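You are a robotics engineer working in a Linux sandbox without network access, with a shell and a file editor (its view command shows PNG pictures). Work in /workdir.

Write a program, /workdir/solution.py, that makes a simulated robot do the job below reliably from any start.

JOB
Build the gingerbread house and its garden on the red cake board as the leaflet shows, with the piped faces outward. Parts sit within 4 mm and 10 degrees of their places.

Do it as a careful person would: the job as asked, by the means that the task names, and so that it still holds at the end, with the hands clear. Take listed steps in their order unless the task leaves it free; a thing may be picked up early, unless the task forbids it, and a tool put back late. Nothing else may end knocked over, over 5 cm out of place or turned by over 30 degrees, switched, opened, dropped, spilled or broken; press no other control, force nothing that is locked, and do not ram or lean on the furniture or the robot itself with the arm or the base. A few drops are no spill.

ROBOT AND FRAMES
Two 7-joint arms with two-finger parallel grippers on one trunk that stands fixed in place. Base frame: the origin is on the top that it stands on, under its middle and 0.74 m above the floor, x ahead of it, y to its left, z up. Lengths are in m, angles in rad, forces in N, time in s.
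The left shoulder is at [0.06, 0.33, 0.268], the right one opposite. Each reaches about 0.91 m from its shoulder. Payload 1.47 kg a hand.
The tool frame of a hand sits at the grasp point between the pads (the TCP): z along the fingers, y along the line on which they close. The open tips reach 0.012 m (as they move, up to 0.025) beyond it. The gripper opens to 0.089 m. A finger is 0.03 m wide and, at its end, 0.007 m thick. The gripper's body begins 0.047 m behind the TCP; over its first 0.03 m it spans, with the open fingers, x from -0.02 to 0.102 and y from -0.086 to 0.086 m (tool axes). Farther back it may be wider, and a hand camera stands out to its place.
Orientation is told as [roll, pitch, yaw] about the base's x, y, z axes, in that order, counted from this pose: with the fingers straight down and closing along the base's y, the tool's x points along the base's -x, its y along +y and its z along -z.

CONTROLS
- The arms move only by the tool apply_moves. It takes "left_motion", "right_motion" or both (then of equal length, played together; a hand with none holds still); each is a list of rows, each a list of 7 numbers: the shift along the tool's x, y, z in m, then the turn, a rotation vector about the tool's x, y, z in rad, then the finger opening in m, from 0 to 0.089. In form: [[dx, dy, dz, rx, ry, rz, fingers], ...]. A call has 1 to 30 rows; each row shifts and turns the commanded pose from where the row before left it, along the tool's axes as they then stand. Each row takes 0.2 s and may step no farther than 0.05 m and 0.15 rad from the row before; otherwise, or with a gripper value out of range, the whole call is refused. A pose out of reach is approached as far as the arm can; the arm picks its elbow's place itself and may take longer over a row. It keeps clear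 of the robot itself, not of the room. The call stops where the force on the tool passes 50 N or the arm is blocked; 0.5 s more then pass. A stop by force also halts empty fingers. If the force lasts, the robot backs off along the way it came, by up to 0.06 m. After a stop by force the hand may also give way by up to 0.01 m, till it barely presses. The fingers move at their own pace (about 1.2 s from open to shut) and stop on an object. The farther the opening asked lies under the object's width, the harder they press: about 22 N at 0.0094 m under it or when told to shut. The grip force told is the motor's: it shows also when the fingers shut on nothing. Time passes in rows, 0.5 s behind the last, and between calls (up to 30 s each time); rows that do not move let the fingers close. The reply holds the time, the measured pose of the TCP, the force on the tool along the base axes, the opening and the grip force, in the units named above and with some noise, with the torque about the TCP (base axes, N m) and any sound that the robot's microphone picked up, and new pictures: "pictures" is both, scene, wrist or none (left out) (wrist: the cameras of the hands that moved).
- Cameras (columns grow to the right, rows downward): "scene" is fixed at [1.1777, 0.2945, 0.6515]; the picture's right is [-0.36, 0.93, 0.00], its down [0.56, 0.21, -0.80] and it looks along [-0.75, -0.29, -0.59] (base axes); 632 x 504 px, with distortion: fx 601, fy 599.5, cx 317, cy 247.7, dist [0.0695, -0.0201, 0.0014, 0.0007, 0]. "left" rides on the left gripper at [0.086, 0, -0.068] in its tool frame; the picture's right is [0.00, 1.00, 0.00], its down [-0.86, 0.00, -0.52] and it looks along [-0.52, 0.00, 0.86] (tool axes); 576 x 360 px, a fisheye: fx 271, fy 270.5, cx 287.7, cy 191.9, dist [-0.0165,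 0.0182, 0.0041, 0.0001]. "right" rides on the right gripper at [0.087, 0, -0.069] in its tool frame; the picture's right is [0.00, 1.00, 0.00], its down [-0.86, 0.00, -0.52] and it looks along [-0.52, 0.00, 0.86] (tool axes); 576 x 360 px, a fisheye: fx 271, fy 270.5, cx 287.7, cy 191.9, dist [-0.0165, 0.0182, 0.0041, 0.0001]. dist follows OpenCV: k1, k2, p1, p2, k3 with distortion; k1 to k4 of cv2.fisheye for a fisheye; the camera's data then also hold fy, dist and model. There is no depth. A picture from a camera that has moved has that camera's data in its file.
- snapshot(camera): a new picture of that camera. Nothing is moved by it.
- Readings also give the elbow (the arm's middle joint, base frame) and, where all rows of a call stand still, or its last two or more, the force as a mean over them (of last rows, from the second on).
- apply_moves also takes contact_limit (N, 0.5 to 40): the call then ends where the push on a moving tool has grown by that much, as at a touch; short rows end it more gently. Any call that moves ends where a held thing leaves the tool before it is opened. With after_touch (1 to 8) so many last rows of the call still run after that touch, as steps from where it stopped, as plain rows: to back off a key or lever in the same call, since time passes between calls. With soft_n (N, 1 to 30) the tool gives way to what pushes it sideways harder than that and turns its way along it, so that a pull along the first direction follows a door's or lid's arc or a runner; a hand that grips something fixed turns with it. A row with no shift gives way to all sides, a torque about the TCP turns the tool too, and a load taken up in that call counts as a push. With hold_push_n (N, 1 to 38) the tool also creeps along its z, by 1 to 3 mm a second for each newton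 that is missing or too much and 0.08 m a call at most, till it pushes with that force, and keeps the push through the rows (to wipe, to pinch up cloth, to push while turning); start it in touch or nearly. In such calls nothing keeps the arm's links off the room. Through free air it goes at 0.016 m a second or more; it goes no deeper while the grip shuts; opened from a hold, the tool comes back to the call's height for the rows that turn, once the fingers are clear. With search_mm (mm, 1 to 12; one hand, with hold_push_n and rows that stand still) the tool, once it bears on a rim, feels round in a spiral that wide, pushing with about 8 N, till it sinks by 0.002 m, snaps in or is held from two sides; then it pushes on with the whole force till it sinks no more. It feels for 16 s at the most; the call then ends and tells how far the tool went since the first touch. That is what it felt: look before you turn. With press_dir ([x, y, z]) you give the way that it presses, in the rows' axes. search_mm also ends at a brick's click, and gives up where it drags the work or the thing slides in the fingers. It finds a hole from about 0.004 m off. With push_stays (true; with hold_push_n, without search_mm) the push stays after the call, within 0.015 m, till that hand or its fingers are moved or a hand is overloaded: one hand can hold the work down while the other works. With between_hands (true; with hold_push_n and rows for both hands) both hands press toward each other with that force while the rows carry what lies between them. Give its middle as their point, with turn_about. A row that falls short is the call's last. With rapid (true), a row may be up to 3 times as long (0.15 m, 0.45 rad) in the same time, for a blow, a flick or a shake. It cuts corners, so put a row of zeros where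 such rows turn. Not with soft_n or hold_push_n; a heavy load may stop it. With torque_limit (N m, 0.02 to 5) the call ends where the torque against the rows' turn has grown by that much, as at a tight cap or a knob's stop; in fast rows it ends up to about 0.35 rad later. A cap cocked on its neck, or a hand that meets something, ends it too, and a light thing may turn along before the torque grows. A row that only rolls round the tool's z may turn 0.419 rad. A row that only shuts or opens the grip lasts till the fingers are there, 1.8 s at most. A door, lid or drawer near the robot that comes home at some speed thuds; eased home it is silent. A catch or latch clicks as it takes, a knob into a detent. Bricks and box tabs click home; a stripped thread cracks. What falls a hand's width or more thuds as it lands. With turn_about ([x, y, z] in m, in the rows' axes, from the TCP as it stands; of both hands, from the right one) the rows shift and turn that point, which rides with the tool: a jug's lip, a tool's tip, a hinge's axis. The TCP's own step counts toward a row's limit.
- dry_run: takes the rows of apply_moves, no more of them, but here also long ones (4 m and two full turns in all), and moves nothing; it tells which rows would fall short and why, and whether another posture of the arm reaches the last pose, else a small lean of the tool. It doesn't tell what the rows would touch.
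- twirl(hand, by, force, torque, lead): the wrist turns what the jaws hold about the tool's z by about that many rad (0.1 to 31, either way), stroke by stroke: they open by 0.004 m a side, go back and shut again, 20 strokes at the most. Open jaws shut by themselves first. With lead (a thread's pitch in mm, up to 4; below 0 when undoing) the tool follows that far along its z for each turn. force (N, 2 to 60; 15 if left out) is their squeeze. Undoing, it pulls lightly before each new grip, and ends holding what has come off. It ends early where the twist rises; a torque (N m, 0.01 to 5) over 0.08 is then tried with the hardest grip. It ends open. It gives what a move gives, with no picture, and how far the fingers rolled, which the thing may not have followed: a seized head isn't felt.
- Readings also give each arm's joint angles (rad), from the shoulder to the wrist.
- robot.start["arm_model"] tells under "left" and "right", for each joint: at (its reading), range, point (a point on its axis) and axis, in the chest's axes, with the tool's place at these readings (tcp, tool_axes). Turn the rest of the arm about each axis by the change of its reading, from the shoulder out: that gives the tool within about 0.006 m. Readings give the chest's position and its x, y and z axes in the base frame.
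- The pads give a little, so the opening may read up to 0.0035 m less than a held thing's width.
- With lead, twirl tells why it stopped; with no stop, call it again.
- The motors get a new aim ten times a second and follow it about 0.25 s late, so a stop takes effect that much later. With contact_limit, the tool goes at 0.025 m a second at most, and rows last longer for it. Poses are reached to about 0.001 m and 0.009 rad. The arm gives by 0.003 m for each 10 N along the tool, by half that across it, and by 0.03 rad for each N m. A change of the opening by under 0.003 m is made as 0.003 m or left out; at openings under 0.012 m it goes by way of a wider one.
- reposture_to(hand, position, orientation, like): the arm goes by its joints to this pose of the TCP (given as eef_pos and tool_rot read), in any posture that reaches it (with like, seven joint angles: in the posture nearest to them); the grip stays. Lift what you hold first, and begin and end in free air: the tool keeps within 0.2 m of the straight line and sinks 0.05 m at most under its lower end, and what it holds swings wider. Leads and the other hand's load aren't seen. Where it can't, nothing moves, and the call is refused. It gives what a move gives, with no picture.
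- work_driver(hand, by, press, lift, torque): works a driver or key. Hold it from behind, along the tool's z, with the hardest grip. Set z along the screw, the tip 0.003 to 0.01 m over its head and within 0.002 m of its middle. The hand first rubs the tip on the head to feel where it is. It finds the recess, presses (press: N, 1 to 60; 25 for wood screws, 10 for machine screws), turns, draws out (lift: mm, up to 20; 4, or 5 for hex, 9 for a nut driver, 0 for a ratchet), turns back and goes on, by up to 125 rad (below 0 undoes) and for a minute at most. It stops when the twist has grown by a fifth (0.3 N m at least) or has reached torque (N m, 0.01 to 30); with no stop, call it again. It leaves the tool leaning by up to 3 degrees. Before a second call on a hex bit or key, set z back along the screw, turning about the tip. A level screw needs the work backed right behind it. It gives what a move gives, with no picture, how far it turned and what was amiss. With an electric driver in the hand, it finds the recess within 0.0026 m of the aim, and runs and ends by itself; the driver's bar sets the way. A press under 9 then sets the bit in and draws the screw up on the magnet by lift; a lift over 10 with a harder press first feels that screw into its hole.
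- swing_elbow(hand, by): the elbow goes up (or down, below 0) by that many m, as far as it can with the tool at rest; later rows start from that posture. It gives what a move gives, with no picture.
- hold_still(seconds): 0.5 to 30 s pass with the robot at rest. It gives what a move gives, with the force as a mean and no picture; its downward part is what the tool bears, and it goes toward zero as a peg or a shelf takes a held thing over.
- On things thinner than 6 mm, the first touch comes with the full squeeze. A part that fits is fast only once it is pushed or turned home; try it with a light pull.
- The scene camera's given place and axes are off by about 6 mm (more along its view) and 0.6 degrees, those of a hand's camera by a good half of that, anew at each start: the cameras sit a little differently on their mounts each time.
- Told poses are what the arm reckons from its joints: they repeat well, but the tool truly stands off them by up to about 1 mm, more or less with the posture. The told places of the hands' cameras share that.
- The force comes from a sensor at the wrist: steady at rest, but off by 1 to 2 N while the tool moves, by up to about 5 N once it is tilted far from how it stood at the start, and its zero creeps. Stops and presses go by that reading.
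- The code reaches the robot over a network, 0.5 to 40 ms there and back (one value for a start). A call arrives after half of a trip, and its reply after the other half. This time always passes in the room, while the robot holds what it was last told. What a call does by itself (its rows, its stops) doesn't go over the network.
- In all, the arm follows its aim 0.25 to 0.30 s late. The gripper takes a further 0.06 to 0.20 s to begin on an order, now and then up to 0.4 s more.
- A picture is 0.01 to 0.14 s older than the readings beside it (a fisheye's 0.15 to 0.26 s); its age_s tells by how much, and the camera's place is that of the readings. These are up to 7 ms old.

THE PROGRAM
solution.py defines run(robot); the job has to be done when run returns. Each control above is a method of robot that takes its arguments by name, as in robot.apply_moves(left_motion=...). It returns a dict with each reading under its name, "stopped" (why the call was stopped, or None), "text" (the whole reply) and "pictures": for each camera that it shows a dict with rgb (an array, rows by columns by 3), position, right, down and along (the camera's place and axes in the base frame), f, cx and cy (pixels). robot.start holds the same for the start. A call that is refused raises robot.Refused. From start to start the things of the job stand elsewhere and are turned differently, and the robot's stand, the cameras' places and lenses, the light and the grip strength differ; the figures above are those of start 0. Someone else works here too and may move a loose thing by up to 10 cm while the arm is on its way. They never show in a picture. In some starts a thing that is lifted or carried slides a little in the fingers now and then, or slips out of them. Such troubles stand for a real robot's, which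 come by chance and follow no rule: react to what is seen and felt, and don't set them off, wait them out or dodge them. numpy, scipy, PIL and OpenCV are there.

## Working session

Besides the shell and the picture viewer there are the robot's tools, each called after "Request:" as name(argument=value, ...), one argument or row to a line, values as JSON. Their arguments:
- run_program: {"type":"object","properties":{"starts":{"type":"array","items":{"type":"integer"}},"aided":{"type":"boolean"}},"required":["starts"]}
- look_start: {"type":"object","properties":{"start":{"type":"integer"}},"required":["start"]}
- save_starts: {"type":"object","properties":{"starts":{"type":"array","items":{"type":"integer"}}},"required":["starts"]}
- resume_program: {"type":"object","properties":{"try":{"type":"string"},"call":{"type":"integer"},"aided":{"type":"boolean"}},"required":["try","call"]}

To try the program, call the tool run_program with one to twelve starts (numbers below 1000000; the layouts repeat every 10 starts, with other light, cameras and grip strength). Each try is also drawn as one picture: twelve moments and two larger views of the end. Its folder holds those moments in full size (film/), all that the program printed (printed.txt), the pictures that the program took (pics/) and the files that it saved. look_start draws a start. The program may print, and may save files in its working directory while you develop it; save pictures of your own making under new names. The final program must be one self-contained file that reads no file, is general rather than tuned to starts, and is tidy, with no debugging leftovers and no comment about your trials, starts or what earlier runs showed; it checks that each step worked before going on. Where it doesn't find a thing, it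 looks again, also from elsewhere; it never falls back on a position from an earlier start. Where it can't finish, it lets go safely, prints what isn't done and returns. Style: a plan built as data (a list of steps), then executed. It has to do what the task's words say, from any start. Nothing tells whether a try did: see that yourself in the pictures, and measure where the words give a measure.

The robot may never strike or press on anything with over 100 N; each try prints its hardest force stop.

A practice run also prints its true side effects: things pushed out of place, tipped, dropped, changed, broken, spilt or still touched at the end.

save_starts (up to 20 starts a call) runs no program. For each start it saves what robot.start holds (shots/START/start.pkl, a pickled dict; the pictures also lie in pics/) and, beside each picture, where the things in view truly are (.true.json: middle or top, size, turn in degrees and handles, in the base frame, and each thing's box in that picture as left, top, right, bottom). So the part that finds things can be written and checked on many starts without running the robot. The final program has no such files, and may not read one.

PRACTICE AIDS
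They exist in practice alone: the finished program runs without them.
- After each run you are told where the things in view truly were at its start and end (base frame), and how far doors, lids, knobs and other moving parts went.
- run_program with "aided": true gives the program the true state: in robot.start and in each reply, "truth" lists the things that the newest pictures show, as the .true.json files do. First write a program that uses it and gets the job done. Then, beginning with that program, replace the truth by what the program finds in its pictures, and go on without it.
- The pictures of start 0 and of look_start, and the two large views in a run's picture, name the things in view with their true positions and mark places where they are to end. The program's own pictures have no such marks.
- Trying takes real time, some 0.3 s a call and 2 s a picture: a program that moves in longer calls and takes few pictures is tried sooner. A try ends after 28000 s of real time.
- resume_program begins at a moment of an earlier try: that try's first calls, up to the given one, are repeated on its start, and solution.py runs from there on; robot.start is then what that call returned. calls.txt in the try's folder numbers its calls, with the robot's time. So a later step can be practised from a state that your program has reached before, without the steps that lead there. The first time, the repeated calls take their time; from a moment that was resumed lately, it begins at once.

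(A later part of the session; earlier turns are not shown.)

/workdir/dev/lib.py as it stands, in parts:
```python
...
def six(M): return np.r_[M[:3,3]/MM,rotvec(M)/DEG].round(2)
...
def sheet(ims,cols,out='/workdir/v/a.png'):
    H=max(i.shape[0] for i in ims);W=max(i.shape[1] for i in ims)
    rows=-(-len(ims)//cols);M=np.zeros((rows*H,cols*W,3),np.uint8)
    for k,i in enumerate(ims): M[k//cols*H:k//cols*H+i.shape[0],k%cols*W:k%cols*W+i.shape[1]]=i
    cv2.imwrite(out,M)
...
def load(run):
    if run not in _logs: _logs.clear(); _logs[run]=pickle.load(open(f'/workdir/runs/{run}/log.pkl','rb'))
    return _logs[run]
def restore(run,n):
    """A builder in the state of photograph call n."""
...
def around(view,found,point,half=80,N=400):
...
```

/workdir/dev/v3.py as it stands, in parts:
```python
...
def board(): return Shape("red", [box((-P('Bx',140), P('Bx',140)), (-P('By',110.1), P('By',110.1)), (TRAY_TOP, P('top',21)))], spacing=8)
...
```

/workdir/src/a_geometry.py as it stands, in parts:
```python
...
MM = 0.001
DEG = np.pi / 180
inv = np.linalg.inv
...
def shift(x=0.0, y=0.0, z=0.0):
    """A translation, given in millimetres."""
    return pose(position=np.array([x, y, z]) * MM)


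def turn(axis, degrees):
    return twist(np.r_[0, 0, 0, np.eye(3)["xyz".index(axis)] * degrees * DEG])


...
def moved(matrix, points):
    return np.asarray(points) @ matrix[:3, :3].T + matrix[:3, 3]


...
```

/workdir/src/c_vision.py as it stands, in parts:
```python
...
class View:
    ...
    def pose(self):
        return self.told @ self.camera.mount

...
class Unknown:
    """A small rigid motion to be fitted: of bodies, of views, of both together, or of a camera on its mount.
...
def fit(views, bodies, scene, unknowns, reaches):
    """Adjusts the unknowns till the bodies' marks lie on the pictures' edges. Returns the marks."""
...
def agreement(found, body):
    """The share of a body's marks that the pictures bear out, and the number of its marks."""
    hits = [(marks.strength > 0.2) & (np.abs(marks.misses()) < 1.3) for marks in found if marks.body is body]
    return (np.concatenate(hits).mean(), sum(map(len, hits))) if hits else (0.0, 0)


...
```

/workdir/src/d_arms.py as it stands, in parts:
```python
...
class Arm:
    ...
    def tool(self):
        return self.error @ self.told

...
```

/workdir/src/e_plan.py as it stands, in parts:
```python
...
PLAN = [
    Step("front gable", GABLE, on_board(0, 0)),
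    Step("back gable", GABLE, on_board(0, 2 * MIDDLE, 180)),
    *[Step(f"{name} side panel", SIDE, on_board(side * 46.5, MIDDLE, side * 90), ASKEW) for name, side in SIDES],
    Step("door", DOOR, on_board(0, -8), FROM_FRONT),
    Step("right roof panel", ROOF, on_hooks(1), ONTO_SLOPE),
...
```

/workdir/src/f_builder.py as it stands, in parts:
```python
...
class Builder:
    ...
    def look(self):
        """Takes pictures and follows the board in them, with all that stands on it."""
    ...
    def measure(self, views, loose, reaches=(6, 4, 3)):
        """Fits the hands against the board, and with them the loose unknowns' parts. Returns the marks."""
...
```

Request:
run_program(
  starts=[105,110,111,112,113,114,115,118,119,120,126,127],
)

```text
start 105: the program ran to its end; ended at 957 s after 543 calls; force stops 0; side effects: none; picture: runs/034_start105/film.png
truly, at the start (base frame, m): red cake board middle [0.444, 0.07, 0.02], turned 43.0 degrees; gingerbread gable middle [0.201, -0.014, 0.058], turned 43.0 degrees; gingerbread gable middle [0.544, 0.307, 0.058], turned 43.0 degrees; gingerbread roof panel middle [0.245, -0.061, 0.043], turned 43.0 degrees; gingerbread roof panel middle [0.588, 0.26, 0.043], turned 43.0 degrees; gingerbread side panel middle [0.311, -0.088, 0.036], turned 43.0 degrees; gingerbread side panel middle [0.611, 0.192, 0.036], turned 43.0 degrees; chocolate door middle [0.168, -0.133, 0.033], turned 43.0 degrees; forked tree biscuit middle [0.238, -0.157, 0.043], turned 43.0 degrees; pointed tree biscuit middle [0.29, -0.197, 0.052], turned 43.0 degrees; gingerbread fence middle [0.359, -0.132, 0.026], turned 43.0 degrees; forked tree biscuit middle [0.684, 0.26, 0.043], turned 43.0 degrees; pointed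 tree biscuit middle [0.721, 0.206, 0.052], turned 43.0 degrees; gingerbread fence middle [0.651, 0.141, 0.026], turned 43.0 degrees; wafer roll middle [0.557, -0.05, 0.019], turned -47.0 degrees; yellow fruit drop middle [0.411, -0.173, 0.021], turned 43.0 degrees
truly, at the end (base frame, m): red cake board middle [0.444, 0.07, 0.02], turned 43.0 degrees; gingerbread gable middle [0.445, 0.07, 0.07], turned 43.0 degrees; gingerbread gable middle [0.386, 0.132, 0.07], turned -137.0 degrees; gingerbread roof panel middle [0.392, 0.079, 0.098], turned -47.0 degrees; gingerbread roof panel middle [0.439, 0.123, 0.098], turned 133.0 degrees; gingerbread side panel middle [0.381, 0.068, 0.048], turned -47.0 degrees; gingerbread side panel middle [0.45, 0.132, 0.048], turned 133.0 degrees; chocolate door middle [0.45, 0.064, 0.045], turned 43.0 degrees; forked tree biscuit middle [0.342, 0.033, 0.055], turned 43.0 degrees; pointed tree biscuit middle [0.343, 0.033, 0.064], turned -47.0 degrees; gingerbread fence middle [0.437, -0.054, 0.038], turned 43.0 degrees; forked tree biscuit middle [0.488, 0.17, 0.055], turned 43.0 degrees; pointed tree biscuit middle [0.489, 0.169, 0.064], turned -47.0 degrees; gingerbread fence middle [0.568, 0.069, 0.038], turned 43.0 degrees; wafer roll middle [0.416, 0.101, 0.126], turned -137.0 degrees; yellow fruit drop middle [0.457, 0.017, 0.033], turned 43.0 degrees
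@ 506 put
front right drop: the part slipped out of the fingers
The house and its garden are built.
real 1996 cpu 147

start 110: the program ran to its end; ended at 905 s after 537 calls; force stops 0; side effects: none; picture: runs/034_start110/film.png
truly, at the start (base frame, m): red cake board middle [0.458, 0.094, 0.02], turned 45.0 degrees; gingerbread gable middle [0.217, 0.004, 0.058], turned 45.0 degrees; gingerbread gable middle [0.552, 0.334, 0.058], turned 45.0 degrees; gingerbread roof panel middle [0.262, -0.042, 0.043], turned 45.0 degrees; gingerbread roof panel middle [0.597, 0.288, 0.043], turned 45.0 degrees; gingerbread side panel middle [0.329, -0.067, 0.036], turned 45.0 degrees; gingerbread side panel middle [0.621, 0.22, 0.036], turned 45.0 degrees; chocolate door middle [0.187, -0.116, 0.033], turned 45.0 degrees; forked tree biscuit middle [0.258, -0.137, 0.043], turned 45.0 degrees; pointed tree biscuit middle [0.311, -0.177, 0.052], turned 45.0 degrees; gingerbread fence middle [0.378, -0.11, 0.026], turned 45.0 degrees; forked tree biscuit middle [0.693, 0.29, 0.043], turned 45.0 degrees; pointed tree biscuit middle [0.731, 0.237, 0.052], turned 45.0 degrees; gingerbread fence middle [0.663, 0.17, 0.026], turned 45.0 degrees; wafer roll middle [0.573, -0.023, 0.019], turned -45.0 degrees; yellow fruit drop middle [0.431, -0.149, 0.021], turned 45.0 degrees
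truly, at the end (base frame, m): red cake board middle [0.458, 0.094, 0.02], turned 45.0 degrees; gingerbread gable middle [0.458, 0.094, 0.07], turned 45.0 degrees; gingerbread gable middle [0.398, 0.155, 0.07], turned -136.0 degrees; gingerbread roof panel middle [0.406, 0.101, 0.099], turned -45.0 degrees; gingerbread roof panel middle [0.451, 0.147, 0.098], turned 135.0 degrees; gingerbread side panel middle [0.396, 0.092, 0.048], turned -46.0 degrees; gingerbread side panel middle [0.462, 0.156, 0.048], turned 134.0 degrees; chocolate door middle [0.464, 0.088, 0.045], turned 45.0 degrees; forked tree biscuit middle [0.357, 0.054, 0.055], turned 44.0 degrees; pointed tree biscuit middle [0.357, 0.053, 0.064], turned -45.0 degrees; gingerbread fence middle [0.454, -0.03, 0.038], turned 44.0 degrees; forked tree biscuit middle [0.499, 0.195, 0.055], turned 45.0 degrees; pointed tree biscuit middle [0.5, 0.194, 0.064], turned -46.0 degrees; gingerbread fence middle [0.582, 0.097, 0.038], turned 45.0 degrees; wafer roll middle [0.429, 0.124, 0.126], turned -135.0 degrees; yellow fruit drop middle [0.473, 0.041, 0.033], turned 45.0 degrees
The house and its garden are built.
real 1868 cpu 138

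start 111: the program ran to its end; ended at 901 s after 501 calls; force stops 0; side effects: none; picture: runs/034_start111/film.png
truly, at the start (base frame, m): red cake board middle [0.417, 0.03, 0.02], turned 44.0 degrees; gingerbread gable middle [0.175, -0.056, 0.058], turned 44.0 degrees; gingerbread gable middle [0.515, 0.268, 0.058], turned 44.0 degrees; gingerbread roof panel middle [0.219, -0.103, 0.043], turned 44.0 degrees; gingerbread roof panel middle [0.56, 0.221, 0.043], turned 44.0 degrees; gingerbread side panel middle [0.286, -0.13, 0.036], turned 44.0 degrees; gingerbread side panel middle [0.583, 0.153, 0.036], turned 44.0 degrees; chocolate door middle [0.143, -0.176, 0.033], turned 44.0 degrees; forked tree biscuit middle [0.213, -0.199, 0.043], turned 44.0 degrees; pointed tree biscuit middle [0.266, -0.239, 0.052], turned 44.0 degrees; gingerbread fence middle [0.334, -0.173, 0.026], turned 44.0 degrees; forked tree biscuit middle [0.655, 0.222, 0.043], turned 44.0 degrees; pointed tree biscuit middle [0.693, 0.168, 0.052], turned 44.0 degrees; gingerbread fence middle [0.624, 0.103, 0.026], turned 44.0 degrees; wafer roll middle [0.531, -0.09, 0.019], turned -46.0 degrees; yellow fruit drop middle [0.386, -0.213, 0.021], turned 44.0 degrees
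truly, at the end (base frame, m): red cake board middle [0.417, 0.03, 0.02], turned 44.0 degrees; gingerbread gable middle [0.418, 0.03, 0.07], turned 44.0 degrees; gingerbread gable middle [0.359, 0.091, 0.07], turned -137.0 degrees; gingerbread roof panel middle [0.366, 0.038, 0.099], turned -46.0 degrees; gingerbread roof panel middle [0.412, 0.082, 0.098], turned 134.0 degrees; gingerbread side panel middle [0.355, 0.028, 0.048], turned -47.0 degrees; gingerbread side panel middle [0.422, 0.092, 0.048], turned 133.0 degrees; chocolate door middle [0.423, 0.024, 0.045], turned 44.0 degrees; forked tree biscuit middle [0.316, -0.008, 0.055], turned 44.0 degrees; pointed tree biscuit middle [0.316, -0.008, 0.064], turned -46.0 degrees; gingerbread fence middle [0.411, -0.094, 0.038], turned 44.0 degrees; forked tree biscuit middle [0.461, 0.13, 0.055], turned 44.0 degrees; pointed tree biscuit middle [0.462, 0.129, 0.064], turned 134.0 degrees; gingerbread fence middle [0.541, 0.03, 0.038], turned 44.0 degrees; wafer roll middle [0.389, 0.061, 0.126], turned -136.0 degrees; yellow fruit drop middle [0.431, -0.023, 0.033], turned 44.0 degrees
The house and its garden are built.
real 1888 cpu 142

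start 112: the program ran to its end; ended at 918 s after 499 calls; force stops 0; side effects: none; picture: runs/034_start112/film.png
truly, at the start (base frame, m): red cake board middle [0.414, 0.028, 0.02], turned 47.0 degrees; gingerbread gable middle [0.177, -0.073, 0.058], turned 47.0 degrees; gingerbread gable middle [0.498, 0.271, 0.058], turned 47.0 degrees; gingerbread roof panel middle [0.225, -0.117, 0.043], turned 47.0 degrees; gingerbread roof panel middle [0.545, 0.227, 0.043], turned 47.0 degrees; gingerbread side panel middle [0.293, -0.139, 0.036], turned 47.0 degrees; gingerbread side panel middle [0.572, 0.161, 0.036], turned 47.0 degrees; chocolate door middle [0.154, -0.194, 0.033], turned 47.0 degrees; forked tree biscuit middle [0.225, -0.213, 0.043], turned 47.0 degrees; pointed tree biscuit middle [0.279, -0.25, 0.052], turned 47.0 degrees; gingerbread fence middle [0.344, -0.18, 0.026], turned 47.0 degrees; forked tree biscuit middle [0.64, 0.234, 0.043], turned 47.0 degrees; pointed tree biscuit middle [0.681, 0.182, 0.052], turned 47.0 degrees; gingerbread fence middle [0.617, 0.113, 0.026], turned 47.0 degrees; wafer roll middle [0.535, -0.085, 0.019], turned -43.0 degrees; yellow fruit drop middle [0.398, -0.217, 0.021], turned 47.0 degrees
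truly, at the end (base frame, m): red cake board middle [0.414, 0.028, 0.02], turned 47.0 degrees; gingerbread gable middle [0.414, 0.028, 0.07], turned 47.0 degrees; gingerbread gable middle [0.353, 0.086, 0.07], turned -133.0 degrees; gingerbread roof panel middle [0.36, 0.034, 0.098], turned -43.0 degrees; gingerbread roof panel middle [0.406, 0.08, 0.099], turned 137.0 degrees; gingerbread side panel middle [0.351, 0.023, 0.048], turned -43.0 degrees; gingerbread side panel middle [0.415, 0.09, 0.048], turned 137.0 degrees; chocolate door middle [0.42, 0.022, 0.045], turned 48.0 degrees; forked tree biscuit middle [0.316, -0.017, 0.055], turned 47.0 degrees; pointed tree biscuit middle [0.316, -0.017, 0.064], turned -43.0 degrees; gingerbread fence middle [0.415, -0.096, 0.038], turned 47.0 degrees; forked tree biscuit middle [0.452, 0.13, 0.055], turned 47.0 degrees; pointed tree biscuit middle [0.452, 0.129, 0.064], turned -43.0 degrees; gingerbread fence middle [0.538, 0.035, 0.038], turned 47.0 degrees; wafer roll middle [0.384, 0.057, 0.126], turned -133.0 degrees; yellow fruit drop middle [0.432, -0.025, 0.033], turned 48.0 degrees
@ 464 pick
front right drop: the part is not where it was
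The house and its garden are built.
real 1919 cpu 149

start 113: the program ran to its end; ended at 901 s after 509 calls; force stops 0; side effects: none; picture: runs/034_start113/film.png
truly, at the start (base frame, m): red cake board middle [0.42, 0.032, 0.02], turned 44.0 degrees; gingerbread gable middle [0.179, -0.057, 0.058], turned 44.0 degrees; gingerbread gable middle [0.515, 0.271, 0.058], turned 44.0 degrees; gingerbread roof panel middle [0.224, -0.103, 0.043], turned 44.0 degrees; gingerbread roof panel middle [0.561, 0.225, 0.043], turned 44.0 degrees; gingerbread side panel middle [0.291, -0.129, 0.036], turned 44.0 degrees; gingerbread side panel middle [0.584, 0.157, 0.036], turned 44.0 degrees; chocolate door middle [0.149, -0.177, 0.033], turned 44.0 degrees; forked tree biscuit middle [0.219, -0.199, 0.043], turned 44.0 degrees; pointed tree biscuit middle [0.272, -0.238, 0.052], turned 44.0 degrees; gingerbread fence middle [0.34, -0.172, 0.026], turned 44.0 degrees; forked tree biscuit middle [0.656, 0.227, 0.043], turned 44.0 degrees; pointed tree biscuit middle [0.694, 0.173, 0.052], turned 44.0 degrees; gingerbread fence middle [0.626, 0.107, 0.026], turned 44.0 degrees; wafer roll middle [0.535, -0.086, 0.019], turned -46.0 degrees; yellow fruit drop middle [0.392, -0.212, 0.021], turned 44.0 degrees
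truly, at the end (base frame, m): red cake board middle [0.42, 0.032, 0.02], turned 44.0 degrees; gingerbread gable middle [0.421, 0.032, 0.07], turned 44.0 degrees; gingerbread gable middle [0.361, 0.093, 0.07], turned -136.0 degrees; gingerbread roof panel middle [0.368, 0.039, 0.099], turned -46.0 degrees; gingerbread roof panel middle [0.414, 0.085, 0.099], turned 134.0 degrees; gingerbread side panel middle [0.358, 0.029, 0.048], turned -46.0 degrees; gingerbread side panel middle [0.425, 0.094, 0.048], turned 135.0 degrees; chocolate door middle [0.426, 0.026, 0.045], turned 45.0 degrees; forked tree biscuit middle [0.319, -0.007, 0.055], turned 44.0 degrees; pointed tree biscuit middle [0.319, -0.007, 0.064], turned -45.0 degrees; gingerbread fence middle [0.416, -0.092, 0.038], turned 44.0 degrees; forked tree biscuit middle [0.462, 0.132, 0.055], turned 44.0 degrees; pointed tree biscuit middle [0.462, 0.131, 0.064], turned -46.0 degrees; gingerbread fence middle [0.544, 0.033, 0.038], turned 44.0 degrees; wafer roll middle [0.391, 0.062, 0.126], turned -136.0 degrees; yellow fruit drop middle [0.435, -0.021, 0.033], turned 44.0 degrees
The house and its garden are built.
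real 1960 cpu 142

start 114: the program ran to its end; ended at 943 s after 546 calls; force stops 0; side effects: none; picture: runs/034_start114/film.png
truly, at the start (base frame, m): red cake board middle [0.462, 0.085, 0.02], turned 45.0 degrees; gingerbread gable middle [0.222, -0.007, 0.058], turned 45.0 degrees; gingerbread gable middle [0.553, 0.326, 0.058], turned 45.0 degrees; gingerbread roof panel middle [0.268, -0.053, 0.043], turned 45.0 degrees; gingerbread roof panel middle [0.599, 0.28, 0.043], turned 45.0 degrees; gingerbread side panel middle [0.335, -0.077, 0.036], turned 45.0 degrees; gingerbread side panel middle [0.624, 0.213, 0.036], turned 45.0 degrees; chocolate door middle [0.193, -0.127, 0.033], turned 45.0 degrees; forked tree biscuit middle [0.264, -0.148, 0.043], turned 45.0 degrees; pointed tree biscuit middle [0.317, -0.187, 0.052], turned 45.0 degrees; gingerbread fence middle [0.384, -0.12, 0.026], turned 45.0 degrees; forked tree biscuit middle [0.695, 0.284, 0.043], turned 45.0 degrees; pointed tree biscuit middle [0.734, 0.231, 0.052], turned 45.0 degrees; gingerbread fence middle [0.667, 0.164, 0.026], turned 45.0 degrees; wafer roll middle [0.579, -0.031, 0.019], turned -45.0 degrees; yellow fruit drop middle [0.437, -0.159, 0.021], turned 45.0 degrees
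truly, at the end (base frame, m): red cake board middle [0.462, 0.085, 0.02], turned 45.0 degrees; gingerbread gable middle [0.462, 0.085, 0.07], turned 45.0 degrees; gingerbread gable middle [0.402, 0.145, 0.07], turned -135.0 degrees; gingerbread roof panel middle [0.41, 0.092, 0.099], turned -45.0 degrees; gingerbread roof panel middle [0.454, 0.139, 0.098], turned 135.0 degrees; gingerbread side panel middle [0.4, 0.082, 0.048], turned -45.0 degrees; gingerbread side panel middle [0.465, 0.148, 0.048], turned 135.0 degrees; chocolate door middle [0.467, 0.079, 0.045], turned 45.0 degrees; forked tree biscuit middle [0.362, 0.045, 0.055], turned 45.0 degrees; pointed tree biscuit middle [0.362, 0.045, 0.064], turned -45.0 degrees; gingerbread fence middle [0.459, -0.038, 0.038], turned 45.0 degrees; forked tree biscuit middle [0.502, 0.186, 0.055], turned 45.0 degrees; pointed tree biscuit middle [0.503, 0.186, 0.064], turned -45.0 degrees; gingerbread fence middle [0.585, 0.089, 0.038], turned 45.0 degrees; wafer roll middle [0.431, 0.116, 0.126], turned 45.0 degrees; yellow fruit drop middle [0.477, 0.032, 0.033], turned 45.0 degrees
The house and its garden are built.
real 1917 cpu 139

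start 115: the program ran to its end; ended at 897 s after 515 calls; force stops 0; side effects: none; picture: runs/034_start115/film.png
truly, at the start (base frame, m): red cake board middle [0.444, 0.07, 0.02], turned 43.0 degrees; gingerbread gable middle [0.201, -0.014, 0.058], turned 43.0 degrees; gingerbread gable middle [0.544, 0.307, 0.058], turned 43.0 degrees; gingerbread roof panel middle [0.245, -0.061, 0.043], turned 43.0 degrees; gingerbread roof panel middle [0.588, 0.26, 0.043], turned 43.0 degrees; gingerbread side panel middle [0.311, -0.088, 0.036], turned 43.0 degrees; gingerbread side panel middle [0.611, 0.192, 0.036], turned 43.0 degrees; chocolate door middle [0.168, -0.133, 0.033], turned 43.0 degrees; forked tree biscuit middle [0.238, -0.157, 0.043], turned 43.0 degrees; pointed tree biscuit middle [0.29, -0.197, 0.052], turned 43.0 degrees; gingerbread fence middle [0.359, -0.132, 0.026], turned 43.0 degrees; forked tree biscuit middle [0.684, 0.26, 0.043], turned 43.0 degrees; pointed tree biscuit middle [0.721, 0.206, 0.052], turned 43.0 degrees; gingerbread fence middle [0.651, 0.141, 0.026], turned 43.0 degrees; wafer roll middle [0.557, -0.05, 0.019], turned -47.0 degrees; yellow fruit drop middle [0.411, -0.173, 0.021], turned 43.0 degrees
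truly, at the end (base frame, m): red cake board middle [0.444, 0.07, 0.02], turned 43.0 degrees; gingerbread gable middle [0.444, 0.07, 0.07], turned 42.0 degrees; gingerbread gable middle [0.387, 0.132, 0.07], turned -137.0 degrees; gingerbread roof panel middle [0.391, 0.08, 0.098], turned -47.0 degrees; gingerbread roof panel middle [0.44, 0.122, 0.099], turned 133.0 degrees; gingerbread side panel middle [0.381, 0.069, 0.048], turned -47.0 degrees; gingerbread side panel middle [0.45, 0.132, 0.048], turned 133.0 degrees; chocolate door middle [0.45, 0.064, 0.045], turned 43.0 degrees; forked tree biscuit middle [0.343, 0.033, 0.055], turned 43.0 degrees; pointed tree biscuit middle [0.343, 0.033, 0.064], turned -47.0 degrees; gingerbread fence middle [0.436, -0.054, 0.038], turned 43.0 degrees; forked tree biscuit middle [0.488, 0.17, 0.055], turned 43.0 degrees; pointed tree biscuit middle [0.487, 0.169, 0.064], turned -47.0 degrees; gingerbread fence middle [0.568, 0.07, 0.038], turned 43.0 degrees; wafer roll middle [0.415, 0.101, 0.126], turned 43.0 degrees; yellow fruit drop middle [0.458, 0.016, 0.033], turned 43.0 degrees
The house and its garden are built.
real 1901 cpu 143

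start 118: the program ran to its end; ended at 909 s after 528 calls; force stops 0; side effects: none; picture: runs/034_start118/film.png
truly, at the start (base frame, m): red cake board middle [0.437, 0.067, 0.02], turned 46.0 degrees; gingerbread gable middle [0.199, -0.031, 0.058], turned 46.0 degrees; gingerbread gable middle [0.523, 0.309, 0.058], turned 46.0 degrees; gingerbread roof panel middle [0.246, -0.076, 0.043], turned 46.0 degrees; gingerbread roof panel middle [0.57, 0.264, 0.043], turned 46.0 degrees; gingerbread side panel middle [0.314, -0.099, 0.036], turned 46.0 degrees; gingerbread side panel middle [0.597, 0.198, 0.036], turned 46.0 degrees; chocolate door middle [0.174, -0.152, 0.033], turned 46.0 degrees; forked tree biscuit middle [0.245, -0.172, 0.043], turned 46.0 degrees; pointed tree biscuit middle [0.299, -0.209, 0.052], turned 46.0 degrees; gingerbread fence middle [0.365, -0.14, 0.026], turned 46.0 degrees; forked tree biscuit middle [0.666, 0.27, 0.043], turned 46.0 degrees; pointed tree biscuit middle [0.706, 0.218, 0.052], turned 46.0 degrees; gingerbread fence middle [0.64, 0.149, 0.026], turned 46.0 degrees; wafer roll middle [0.557, -0.047, 0.019], turned -44.0 degrees; yellow fruit drop middle [0.419, -0.178, 0.021], turned 46.0 degrees
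truly, at the end (base frame, m): red cake board middle [0.437, 0.067, 0.02], turned 46.0 degrees; gingerbread gable middle [0.438, 0.067, 0.07], turned 47.0 degrees; gingerbread gable middle [0.376, 0.126, 0.07], turned -134.0 degrees; gingerbread roof panel middle [0.385, 0.072, 0.099], turned -43.0 degrees; gingerbread roof panel middle [0.429, 0.12, 0.099], turned 137.0 degrees; gingerbread side panel middle [0.376, 0.062, 0.048], turned -44.0 degrees; gingerbread side panel middle [0.439, 0.129, 0.048], turned 137.0 degrees; chocolate door middle [0.443, 0.061, 0.045], turned 48.0 degrees; forked tree biscuit middle [0.338, 0.024, 0.055], turned 46.0 degrees; pointed tree biscuit middle [0.337, 0.023, 0.064], turned -44.0 degrees; gingerbread fence middle [0.437, -0.057, 0.038], turned 46.0 degrees; forked tree biscuit middle [0.475, 0.169, 0.055], turned 46.0 degrees; pointed tree biscuit middle [0.475, 0.169, 0.064], turned -44.0 degrees; gingerbread fence middle [0.561, 0.073, 0.038], turned 47.0 degrees; wafer roll middle [0.408, 0.095, 0.126], turned -133.0 degrees; yellow fruit drop middle [0.454, 0.014, 0.033], turned 47.0 degrees
The house and its garden are built.
real 1952 cpu 143

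start 119: the program ran to its end; ended at 961 s after 559 calls; force stops 0; side effects: none; picture: runs/034_start119/film.png
truly, at the start (base frame, m): red cake board middle [0.426, 0.045, 0.02], turned 45.0 degrees; gingerbread gable middle [0.185, -0.045, 0.058], turned 45.0 degrees; gingerbread gable middle [0.52, 0.285, 0.058], turned 45.0 degrees; gingerbread roof panel middle [0.23, -0.091, 0.043], turned 45.0 degrees; gingerbread roof panel middle [0.565, 0.238, 0.043], turned 45.0 degrees; gingerbread side panel middle [0.297, -0.117, 0.036], turned 45.0 degrees; gingerbread side panel middle [0.589, 0.171, 0.036], turned 45.0 degrees; chocolate door middle [0.156, -0.165, 0.033], turned 45.0 degrees; forked tree biscuit middle [0.226, -0.187, 0.043], turned 45.0 degrees; pointed tree biscuit middle [0.279, -0.226, 0.052], turned 45.0 degrees; gingerbread fence middle [0.346, -0.16, 0.026], turned 45.0 degrees; forked tree biscuit middle [0.661, 0.241, 0.043], turned 45.0 degrees; pointed tree biscuit middle [0.699, 0.188, 0.052], turned 45.0 degrees; gingerbread fence middle [0.631, 0.121, 0.026], turned 45.0 degrees; wafer roll middle [0.542, -0.073, 0.019], turned -45.0 degrees; yellow fruit drop middle [0.399, -0.199, 0.021], turned 45.0 degrees
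truly, at the end (base frame, m): red cake board middle [0.426, 0.045, 0.02], turned 45.0 degrees; gingerbread gable middle [0.426, 0.045, 0.07], turned 45.0 degrees; gingerbread gable middle [0.366, 0.105, 0.07], turned -135.0 degrees; gingerbread roof panel middle [0.374, 0.052, 0.099], turned -45.0 degrees; gingerbread roof panel middle [0.418, 0.099, 0.099], turned 135.0 degrees; gingerbread side panel middle [0.364, 0.042, 0.048], turned -45.0 degrees; gingerbread side panel middle [0.428, 0.108, 0.048], turned 135.0 degrees; chocolate door middle [0.431, 0.039, 0.045], turned 45.0 degrees; forked tree biscuit middle [0.325, 0.005, 0.055], turned 45.0 degrees; pointed tree biscuit middle [0.325, 0.005, 0.064], turned -45.0 degrees; gingerbread fence middle [0.422, -0.079, 0.038], turned 44.0 degrees; forked tree biscuit middle [0.467, 0.145, 0.055], turned 45.0 degrees; pointed tree biscuit middle [0.467, 0.145, 0.064], turned 135.0 degrees; gingerbread fence middle [0.549, 0.047, 0.038], turned 44.0 degrees; wafer roll middle [0.396, 0.075, 0.126], turned 44.0 degrees; yellow fruit drop middle [0.44, -0.009, 0.033], turned 44.0 degrees
@ 483 pick
back right drop: the fingers did not close on the part
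The house and its garden are built.
real 1953 cpu 146

start 120: the program ran to its end; ended at 960 s after 540 calls; force stops 0; side effects: none; picture: runs/034_start120/film.png
truly, at the start (base frame, m): red cake board middle [0.458, 0.094, 0.02], turned 45.0 degrees; gingerbread gable middle [0.217, 0.004, 0.058], turned 45.0 degrees; gingerbread gable middle [0.552, 0.334, 0.058], turned 45.0 degrees; gingerbread roof panel middle [0.262, -0.042, 0.043], turned 45.0 degrees; gingerbread roof panel middle [0.597, 0.288, 0.043], turned 45.0 degrees; gingerbread side panel middle [0.329, -0.067, 0.036], turned 45.0 degrees; gingerbread side panel middle [0.621, 0.22, 0.036], turned 45.0 degrees; chocolate door middle [0.187, -0.116, 0.033], turned 45.0 degrees; forked tree biscuit middle [0.258, -0.137, 0.043], turned 45.0 degrees; pointed tree biscuit middle [0.311, -0.177, 0.052], turned 45.0 degrees; gingerbread fence middle [0.378, -0.11, 0.026], turned 45.0 degrees; forked tree biscuit middle [0.693, 0.29, 0.043], turned 45.0 degrees; pointed tree biscuit middle [0.731, 0.237, 0.052], turned 45.0 degrees; gingerbread fence middle [0.663, 0.17, 0.026], turned 45.0 degrees; wafer roll middle [0.573, -0.023, 0.019], turned -45.0 degrees; yellow fruit drop middle [0.431, -0.149, 0.021], turned 45.0 degrees
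truly, at the end (base frame, m): red cake board middle [0.458, 0.094, 0.02], turned 45.0 degrees; gingerbread gable middle [0.458, 0.094, 0.07], turned 45.0 degrees; gingerbread gable middle [0.399, 0.154, 0.07], turned -135.0 degrees; gingerbread roof panel middle [0.405, 0.102, 0.098], turned -46.0 degrees; gingerbread roof panel middle [0.451, 0.147, 0.099], turned 134.0 degrees; gingerbread side panel middle [0.395, 0.092, 0.048], turned -46.0 degrees; gingerbread side panel middle [0.461, 0.156, 0.048], turned 134.0 degrees; chocolate door middle [0.464, 0.088, 0.045], turned 44.0 degrees; forked tree biscuit middle [0.357, 0.054, 0.055], turned 45.0 degrees; pointed tree biscuit middle [0.357, 0.054, 0.064], turned -45.0 degrees; gingerbread fence middle [0.454, -0.029, 0.038], turned 44.0 degrees; forked tree biscuit middle [0.499, 0.195, 0.055], turned 44.0 degrees; pointed tree biscuit middle [0.499, 0.195, 0.064], turned -46.0 degrees; gingerbread fence middle [0.581, 0.097, 0.038], turned 45.0 degrees; wafer roll middle [0.428, 0.125, 0.126], turned 44.0 degrees; yellow fruit drop middle [0.473, 0.041, 0.033], turned 88.0 degrees
@ 432 pick
back left drop: the part is not where it was
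The house and its garden are built.
real 1985 cpu 144

start 126: the program ran to its end; ended at 1012 s after 573 calls; force stops 0; side effects: none; picture: runs/034_start126/film.png
truly, at the start (base frame, m): red cake board middle [0.451, 0.049, 0.02], turned 45.0 degrees; gingerbread gable middle [0.211, -0.044, 0.058], turned 45.0 degrees; gingerbread gable middle [0.541, 0.291, 0.058], turned 45.0 degrees; gingerbread roof panel middle [0.258, -0.09, 0.043], turned 45.0 degrees; gingerbread roof panel middle [0.587, 0.245, 0.043], turned 45.0 degrees; gingerbread side panel middle [0.325, -0.114, 0.036], turned 45.0 degrees; gingerbread side panel middle [0.613, 0.178, 0.036], turned 45.0 degrees; chocolate door middle [0.184, -0.165, 0.033], turned 45.0 degrees; forked tree biscuit middle [0.255, -0.185, 0.043], turned 45.0 degrees; pointed tree biscuit middle [0.308, -0.224, 0.052], turned 45.0 degrees; gingerbread fence middle [0.375, -0.156, 0.026], turned 45.0 degrees; forked tree biscuit middle [0.683, 0.249, 0.043], turned 45.0 degrees; pointed tree biscuit middle [0.722, 0.197, 0.052], turned 45.0 degrees; gingerbread fence middle [0.655, 0.129, 0.026], turned 45.0 degrees; wafer roll middle [0.569, -0.066, 0.019], turned -45.0 degrees; yellow fruit drop middle [0.428, -0.195, 0.021], turned 45.0 degrees
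truly, at the end (base frame, m): red cake board middle [0.451, 0.05, 0.02], turned 45.0 degrees; gingerbread gable middle [0.452, 0.049, 0.07], turned 46.0 degrees; gingerbread gable middle [0.39, 0.11, 0.07], turned -135.0 degrees; gingerbread roof panel middle [0.399, 0.056, 0.099], turned -44.0 degrees; gingerbread roof panel middle [0.444, 0.102, 0.098], turned 136.0 degrees; gingerbread side panel middle [0.388, 0.046, 0.048], turned -45.0 degrees; gingerbread side panel middle [0.454, 0.112, 0.048], turned 135.0 degrees; chocolate door middle [0.457, 0.044, 0.045], turned 46.0 degrees; forked tree biscuit middle [0.351, 0.008, 0.055], turned 46.0 degrees; pointed tree biscuit middle [0.35, 0.008, 0.064], turned -44.0 degrees; gingerbread fence middle [0.449, -0.074, 0.038], turned 45.0 degrees; forked tree biscuit middle [0.491, 0.151, 0.055], turned 45.0 degrees; pointed tree biscuit middle [0.491, 0.151, 0.064], turned -45.0 degrees; gingerbread fence middle [0.575, 0.055, 0.038], turned 45.0 degrees; wafer roll middle [0.421, 0.079, 0.126], turned -134.0 degrees; yellow fruit drop middle [0.467, -0.003, 0.033], turned 50.0 degrees
@ 472 pick
back left drop: the part is not where it was
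The house and its garden are built.
real 1999 cpu 146

start 127: the program did not end by itself; ended at 929 s after 544 calls; force stops 0; side effects: none; picture: runs/034_start127/film.png
truly, at the start (base frame, m): red cake board middle [0.391, 0.023, 0.02], turned 43.0 degrees; gingerbread gable middle [0.148, -0.06, 0.058], turned 43.0 degrees; gingerbread gable middle [0.491, 0.26, 0.058], turned 43.0 degrees; gingerbread roof panel middle [0.192, -0.108, 0.043], turned 43.0 degrees; gingerbread roof panel middle [0.536, 0.213, 0.043], turned 43.0 degrees; gingerbread side panel middle [0.259, -0.135, 0.036], turned 43.0 degrees; gingerbread side panel middle [0.558, 0.145, 0.036], turned 43.0 degrees; chocolate door middle [0.115, -0.179, 0.033], turned 43.0 degrees; forked tree biscuit middle [0.185, -0.203, 0.043], turned 43.0 degrees; pointed tree biscuit middle [0.237, -0.244, 0.052], turned 43.0 degrees; gingerbread fence middle [0.307, -0.179, 0.026], turned 43.0 degrees; forked tree biscuit middle [0.631, 0.213, 0.043], turned 43.0 degrees; pointed tree biscuit middle [0.668, 0.159, 0.052], turned 43.0 degrees; gingerbread fence middle [0.599, 0.094, 0.026], turned 43.0 degrees; wafer roll middle [0.504, -0.097, 0.019], turned -47.0 degrees; yellow fruit drop middle [0.358, -0.22, 0.021], turned 43.0 degrees
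truly, at the end (base frame, m): red cake board middle [0.392, 0.023, 0.02], turned 43.0 degrees; gingerbread gable middle [0.392, 0.023, 0.07], turned 43.0 degrees; gingerbread gable middle [0.334, 0.085, 0.07], turned -137.0 degrees; gingerbread roof panel middle [0.34, 0.032, 0.098], turned -47.0 degrees; gingerbread roof panel middle [0.386, 0.076, 0.098], turned 133.0 degrees; gingerbread side panel middle [0.329, 0.022, 0.048], turned -47.0 degrees; gingerbread side panel middle [0.398, 0.085, 0.048], turned 133.0 degrees; chocolate door middle [0.397, 0.017, 0.045], turned 43.0 degrees; forked tree biscuit middle [0.29, -0.014, 0.055], turned 43.0 degrees; pointed tree biscuit middle [0.29, -0.014, 0.064], turned -47.0 degrees; gingerbread fence middle [0.384, -0.1, 0.038], turned 43.0 degrees; forked tree biscuit middle [0.435, 0.123, 0.055], turned 43.0 degrees; pointed tree biscuit middle [0.435, 0.123, 0.064], turned 133.0 degrees; gingerbread fence middle [0.515, 0.022, 0.038], turned 43.0 degrees; wafer roll middle [0.363, 0.054, 0.126], turned 43.0 degrees; yellow fruit drop middle [0.405, -0.031, 0.033], turned 43.0 degrees
The house and its garden are built.
```

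```bash
cd /workdir && ls -la runs/034_start127 runs/034_start126 | head -30; dmesg 2>/dev/null | tail -3; grep -l "truly" -r runs/034_start126 --include=*.txt --include=*.json | head; cat dev/score.py; ./lg 033_start102 "STEP left roof" "STEP wafer"; grep INSPECT runs/033_start102/log.txt | grep -o "roo:[^ ]*" | tr '\n' ' '
```

```text
runs/034_start126:
total 212280
drwxr-xr-x  4 agent agent      4096 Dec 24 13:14 .
drwxr-xr-x 73 agent agent      4096 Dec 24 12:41 ..
-rw-r--r--  1 agent agent     13576 Jan  1  1970 calls.txt
drwxr-xr-x  2 agent agent      4096 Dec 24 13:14 film
-rw-r--r--  1 agent agent   1593242 Jan  1  1970 film.png
-rw-r--r--  1 agent agent 215557032 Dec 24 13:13 log.pkl
-rw-r--r--  1 agent agent     78339 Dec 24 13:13 log.txt
drwxr-xr-x  2 agent agent     20480 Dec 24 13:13 pics
-rw-r--r--  1 agent agent       110 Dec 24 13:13 printed.txt
-rw-r--r--  1 agent agent     74958 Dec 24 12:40 solution.py

runs/034_start127:
total 185700
drwxr-xr-x  4 agent agent      4096 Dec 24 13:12 .
drwxr-xr-x 73 agent agent      4096 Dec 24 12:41 ..
-rw-r--r--  1 agent agent     12866 Jan  1  1970 calls.txt
drwxr-xr-x  2 agent agent      4096 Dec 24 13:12 film
-rw-r--r--  1 agent agent   1581441 Jan  1  1970 film.png
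-rw-r--r--  1 agent agent 188355329 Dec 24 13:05 log.pkl
-rw-r--r--  1 agent agent     75557 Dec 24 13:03 log.txt
drwxr-xr-x  2 agent agent     20480 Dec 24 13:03 pics
-rw-r--r--  1 agent agent        36 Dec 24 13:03 printed.txt
-rw-r--r--  1 agent agent     74958 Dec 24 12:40 solution.py
# score.py runs... : true errors of the parts at the last photograph of aided runs
from lib import *
def score(th):
    b=[t for t in th if 'board' in t['name']][0]; best=None
    for dy in np.arange(-.5,.51,.1):
        B=pose(position=(*b['centre'][:2],0))@turn('z',b['yaw']+dy); E=[]
        for t in th:
            c=[]
            for s in PLAN:
                if KINDS[s.shape].name.split()[0] in t['name']:
                    P=moved(B@s.place,s.shape.centre-(0,0,.001*(s.shape is FENCE))); y=rotvec(B)[2]/DEG+np.arctan2(s.place[1,0],s.place[0,0])/DEG
                    per=1e-9 if 'drop' in t['name'] else 360 if s.shape in(GABLE,SIDE,ROOF,DOOR) else 180
                    c.append((norm(P-t['centre'])/MM,abs((t['yaw']-y-90*(s.shape is WAFER)+per/2)%per-per/2),s.name))
            if c: E.append(min(c))
        if best is None or sum(e[0]**2 for e in E)<sum(e[0]**2 for e in best): best=E
    return '%d parts, worst %.1f mm %s, %.0f deg'%(len({e[2] for e in best}),max(best)[0],max(best)[2],max(e[1] for e in best))
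if __name__=='__main__':
  for a in sys.argv[1:]:
    for r in sorted(glob.glob(f'/workdir/runs/{a}*/log.pkl')):
        run=r.split('/')[-2]; _,log=load(run)
        th=[x[2]['truth'] for x in log if not isinstance(x[2],str) and 'state' in x[1]][-1]
        print(run,score(th),'tilt',max(t['tilt'] for t in th if 'roof' not in t['name'] and 'wafer' not in t['name']),[x[2]['heard'] for x in log if 'heard' in x[2]])
[217 408.0] STEP left roof panel
[218 410.5] repos l 0 [250. 50.3 170. ] F [ 0.1 -1.4 -1.2] w 88.9 0.1 
[219 410.5] move left [ 0. 0. 76.7 180. 0. 0. ] [0. 0. 0. 0. 0. 0.]
[220 415.9] l 17 [-234.6 41.6 151.7] F [ 0.6 -0.1 0.1] w 20.3 0.0 
[222 419.0] l 8 c3 [-234.9 39.8 114.8] F [ 0.1 -0.5 0.3] w 20.3 0.1 
[223 419.8] fit 0.4 s [-0. 0.1 -0.1] [-0.2 -0.3 -0.1] [ 0.2 -0.1 -0.2] [ 0.1 -0.1 -0.3 0. -0.1 -0.3] | white:0.52/42,0.94/490,0.96/590 roof :0.94/124,0.95/312,0.96/76
[224 422.3] l 7 c3 [-234.6 40.1 87. ] F [ 0.1 -0.4 -0.3] w 20.3 0.0 
[225 423.8] l 1 [-234.5 40.2 86.7] F [-0.3 -0.7 -0.2] w 6.2 21.1 
[226 424.5] l 1 [-234.5 40.3 86.7] F [-0.3 -0.1 -0.3] w 6.2 21.0 
[227 425.7] l 3 [-234.7 40.2 101.2] F [-0.3 -0.7 -0.7] w 6.2 20.9 
[228 430.7] l 19 [ -7.1 41.6 173. ] F [ 0.2 -2.3 -3.2] w 6.2 20.6 
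[230 433.2] l 5 c3 [ -7.4 41. 150.6] F [ 0.3 -1.8 -2.9] w 6.2 20.1 
[231 433.9] fit 0.2 s [ 0.3 -0.1 0. ] [-0.3 -0.4 -0.1] [ 0.3 0.2 -0.1] [ 0.1 -0.1 0.1 0. 0. 0.2] | white:0.81/268,0.95/490,0.96/590 roof :0.54/79,0.23/64,0.31/70
[231 433.9] wide [ 0.3 0. 14.3 0.2 4.7 0.1] 0.85/225
[232 437.2] l 11 c4 [ 3.9 39.9 148.5] F [ 0.4 -1.9 -3.3] w 6.2 20.4 
[234 439.1] l 1 [ 4.1 40. 148.5] F [ 0.6 -2.1 -3.2] w 12.9 0.1 
[235 439.8] l 1 [ 4.1 40. 148.5] F [ 0.5 -1.9 -3. ] w 12.9 0.0 
[236 441.2] l 4 [ 16.9 37.9 162.1] F [ 0.4 -2.1 -2.7] w 12.9 0.0 
[237 446.1] l 15 [250.3 49.4 170.2] F [ 0.1 -1.4 -1.3] w 88.9 0.1 
[238 447.1] repos l 0 [249.9 49.4 169.7] F [ 0.2 -1.4 -1.2] w 88.9 0.1 
[239 447.8] fit 0.5 s [-0.1 -0.1 -0.2] [-0.2 -0.6 -0.1] [ 0.3 0. -0. ] [ 0.1 0. -0.1 -0. -0. -0. ] | white:0.81/508,0.95/489,0.97/587 gable:0.95/21,0.79/58,0.85/26
[239 447.8] fit 0.8 s [-0. -0.3 -0.2] [ 0. -0.1 -0.1] [ 0.1 -0.1 0. ] [ 0.2 0.5 -0.5 -0.3 -0.2 0.1] | white:0.82/504,0.94/489,0.97/587 gable:0.95/21,0.84/57,0.88/25
[239 447.8] INSPECT gab:0.87/103/0.8/0 gab:0.82/73/1.2/1 sid:0.80/5/0.7/1 sid:0.89/109/0.7/2 doo:0.72/88/0.8/2 roo:0.95/729/0.9/0 roo:0.96/137/2.4/2
[239 447.8] PLACED left roof panel
[239 447.8] STEP wafer roll on the ridge
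roo:0.95/775/1.0/0 roo:0.95/729/0.9/0 roo:0.96/137/2.4/2 roo:0.95/683/0.9/0 roo:0.92/52/1.4/2 roo:0.95/684/0.9/0 roo:0.88/52/1.6/2 roo:0.95/683/1.0/0 roo:0.92/53/2.2/2 roo:0.95/683/1.0/0 roo:0.91/53/1.9/3 roo:0.96/681/1.0/0 roo:0.92/52/1.6/2 roo:0.95/681/1.0/0 roo:0.92/52/1.6/2 roo:0.95/681/0.9/0 roo:0.96/53/1.7/1 roo:0.95/680/0.9/0 roo:0.91/53/1.6/2 roo:0.96/680/0.9/0 roo:0.92/53/1.7/2 roo:0.94/680/1.0/0 roo:0.91/53/1.6/2 roo:0.95/681/1.0/0 roo:0.98/52/1.8/2 
```

```bash
cd /workdir/dev && cat > t.py <<'EOF'
from lib import *
b=restore('033_start102',231); arm=b.arms[0]; part=arm.load; h0=arm.hold.copy()
views=b.look()
pads = arm.tool @ shift(z=15) @ turn("y", np.arctan2(-arm.tool[2, 0], -arm.tool[2, 2]) / DEG)
f=b.measure(views,[Unknown(pads,.15,.15,[part])]); p0=part.pose
ims=[]
for name,mm,deg,init in (('cur',.3,.8,(0,0)),('free',3,5,(0,0)),('z5',3,5,(0,5)),('z14',3,5,(0,14)),('z14x5',3,5,(5,14)),('z14x-5',3,5,(-5,14)),('z5x-5',3,5,(-5,5)),('z5x5',3,5,(5,5))):
    part.pose=pads@shift(init[0],0,init[1])@inv(pads)@p0
    loose = Unknown(pads, (mm, 0.1, 4), (0.1, deg, 0.1), [part])
    f=fit(views,[part],b.scene,[loose],(16,10,6,4,3) if init==(0,0) else (6,4,3,3))
    print(name,six(inv(pads)@part.pose@inv(p0)@pads),[('%.2f/%d'%agreement([m for m in f if m.view is v],part)) for v in views])
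    if name=='cur': ims=[around(v,f,part.centre,80,500) for v in views]
sheet(ims,3)
EOF
python t.py
```

```text
cur [ 0.33  0.01 14.3   0.17  4.74  0.08] ['0.74/80', '0.86/73', '0.97/72']
free [ 1.64 -0.01 14.17  0.15  6.57 -0.02] ['0.72/79', '0.94/78', '1.00/75']
z5 [ 1.61 -0.04 14.16  0.14  6.55 -0.02] ['0.64/81', '0.93/76', '1.00/74']
z14 [ 1.72 -0.05 14.19  0.14  6.53 -0.04] ['0.70/80', '0.92/77', '1.00/75']
z14x5 [ 1.93 -0.07 14.19  0.14  6.39 -0.06] ['0.73/81', '0.91/78', '1.00/74']
z14x-5 [ 1.53 -0.04 14.21  0.14  6.62 -0.03] ['0.64/81', '0.92/77', '1.00/75']
z5x-5 [ 1.5  -0.03 14.18  0.14  6.6  -0.03] ['0.65/81', '0.93/76', '1.00/74']
z5x5 [ 1.84 -0.07 14.14  0.13  6.47 -0.04] ['0.69/81', '0.94/77', '1.00/75']
```

View /workdir/v/a.png

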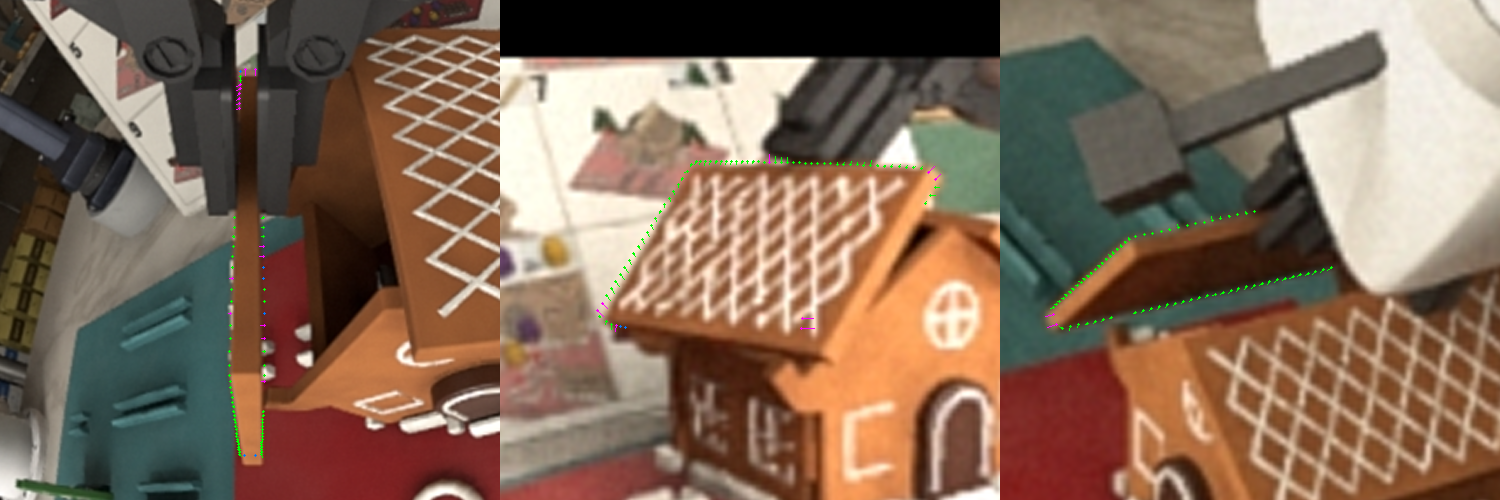

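```bash
cd /workdir/dev && cat > t.py <<'EOF'
from lib import *
run='033_start102'; s,log=load(run); step=PLAN[6]; ims=[]
ns=[n+1 for n,e in enumerate(log) if 'state' in e[1] and step.name in e[1]['state']['placed']]
for n in ns[:12]:
    b=restore(run,n); part=b.placed[step]; views=b.look(); p0=part.pose
    f=b.measure(views,[Unknown(pose(position=part.centre),3,3,[part])],(6,4,3,3))
    print(n,log[n-1][1]['state']['by'][-2:],(moved(inv(b.board.pose),part.centre)/MM).round(1),six(inv(p0)@part.pose)[3:],[('%.2f/%d'%agreement([m for m in f if m.view is v],part)) for v in views])
    if n==ns[0]: ims=[around(v,f,part.centre,80,500) for v in views]
sheet(ims,3)
EOF
python t.py
```

```text
239 ['inspect', 'look'] [-33.6  39.9  97.5] [ 1.28  0.38 -0.74] ['0.95/40', '0.93/29', '1.00/68']
244 ['look_at', 'look'] [-32.3  39.2  98.2] [-0.01 -0.24  0.06] ['0.95/40', '1.00/12', '1.00/73']
282 ['approach', 'look'] [-32.   38.8  98.5] [-0.15 -0.16  0.06] ['0.95/40', '0.91/319', '1.00/74']
284 ['look_in_hand', 'look'] [-32.1  39.   98.1] [-0.15 -0.18  0.14] ['0.95/40', '0.92/300', '0.97/64']
287 ['look_in_hand', 'look'] [-32.   38.6  99.1] [ 0.26 -0.17  0.05] ['1.00/2', '0.92/291', '1.00/30']
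293 ['inspect', 'look'] [-32.9  38.9  98.2] [ 1.19  0.65 -0.41] ['1.00/2', '0.91/23', '1.00/30']
300 ['approach', 'look'] [-33.1  39.4  97.9] [ 1.35 -0.31 -0.56] ['0.00/0', '0.00/0', '0.97/30']
302 ['look_at', 'look'] [-33.2  39.3  97.9] [ 1.33 -0.35 -0.58] ['0.00/0', '0.00/0', '0.97/30']
322 ['look_in_hand', 'look'] [-32.4  38.5  98.8] [ 0.25 -0.26 -0.15] ['0.95/362', '1.00/17', '0.97/30']
326 ['look_in_hand', 'look'] [-32.4  38.5  99. ] [ 0.2  -0.23 -0.14] ['0.74/353', '0.00/0', '1.00/30']
333 ['inspect', 'look'] [-33.   38.9  98.3] [ 0.88  1.22 -0.25] ['1.00/2', '0.91/23', '0.94/31']
338 ['look_at', 'look'] [-33.5  39.4  97.8] [ 0.87  1.64 -0.35] ['0.00/0', '0.91/23', '0.94/31']
```

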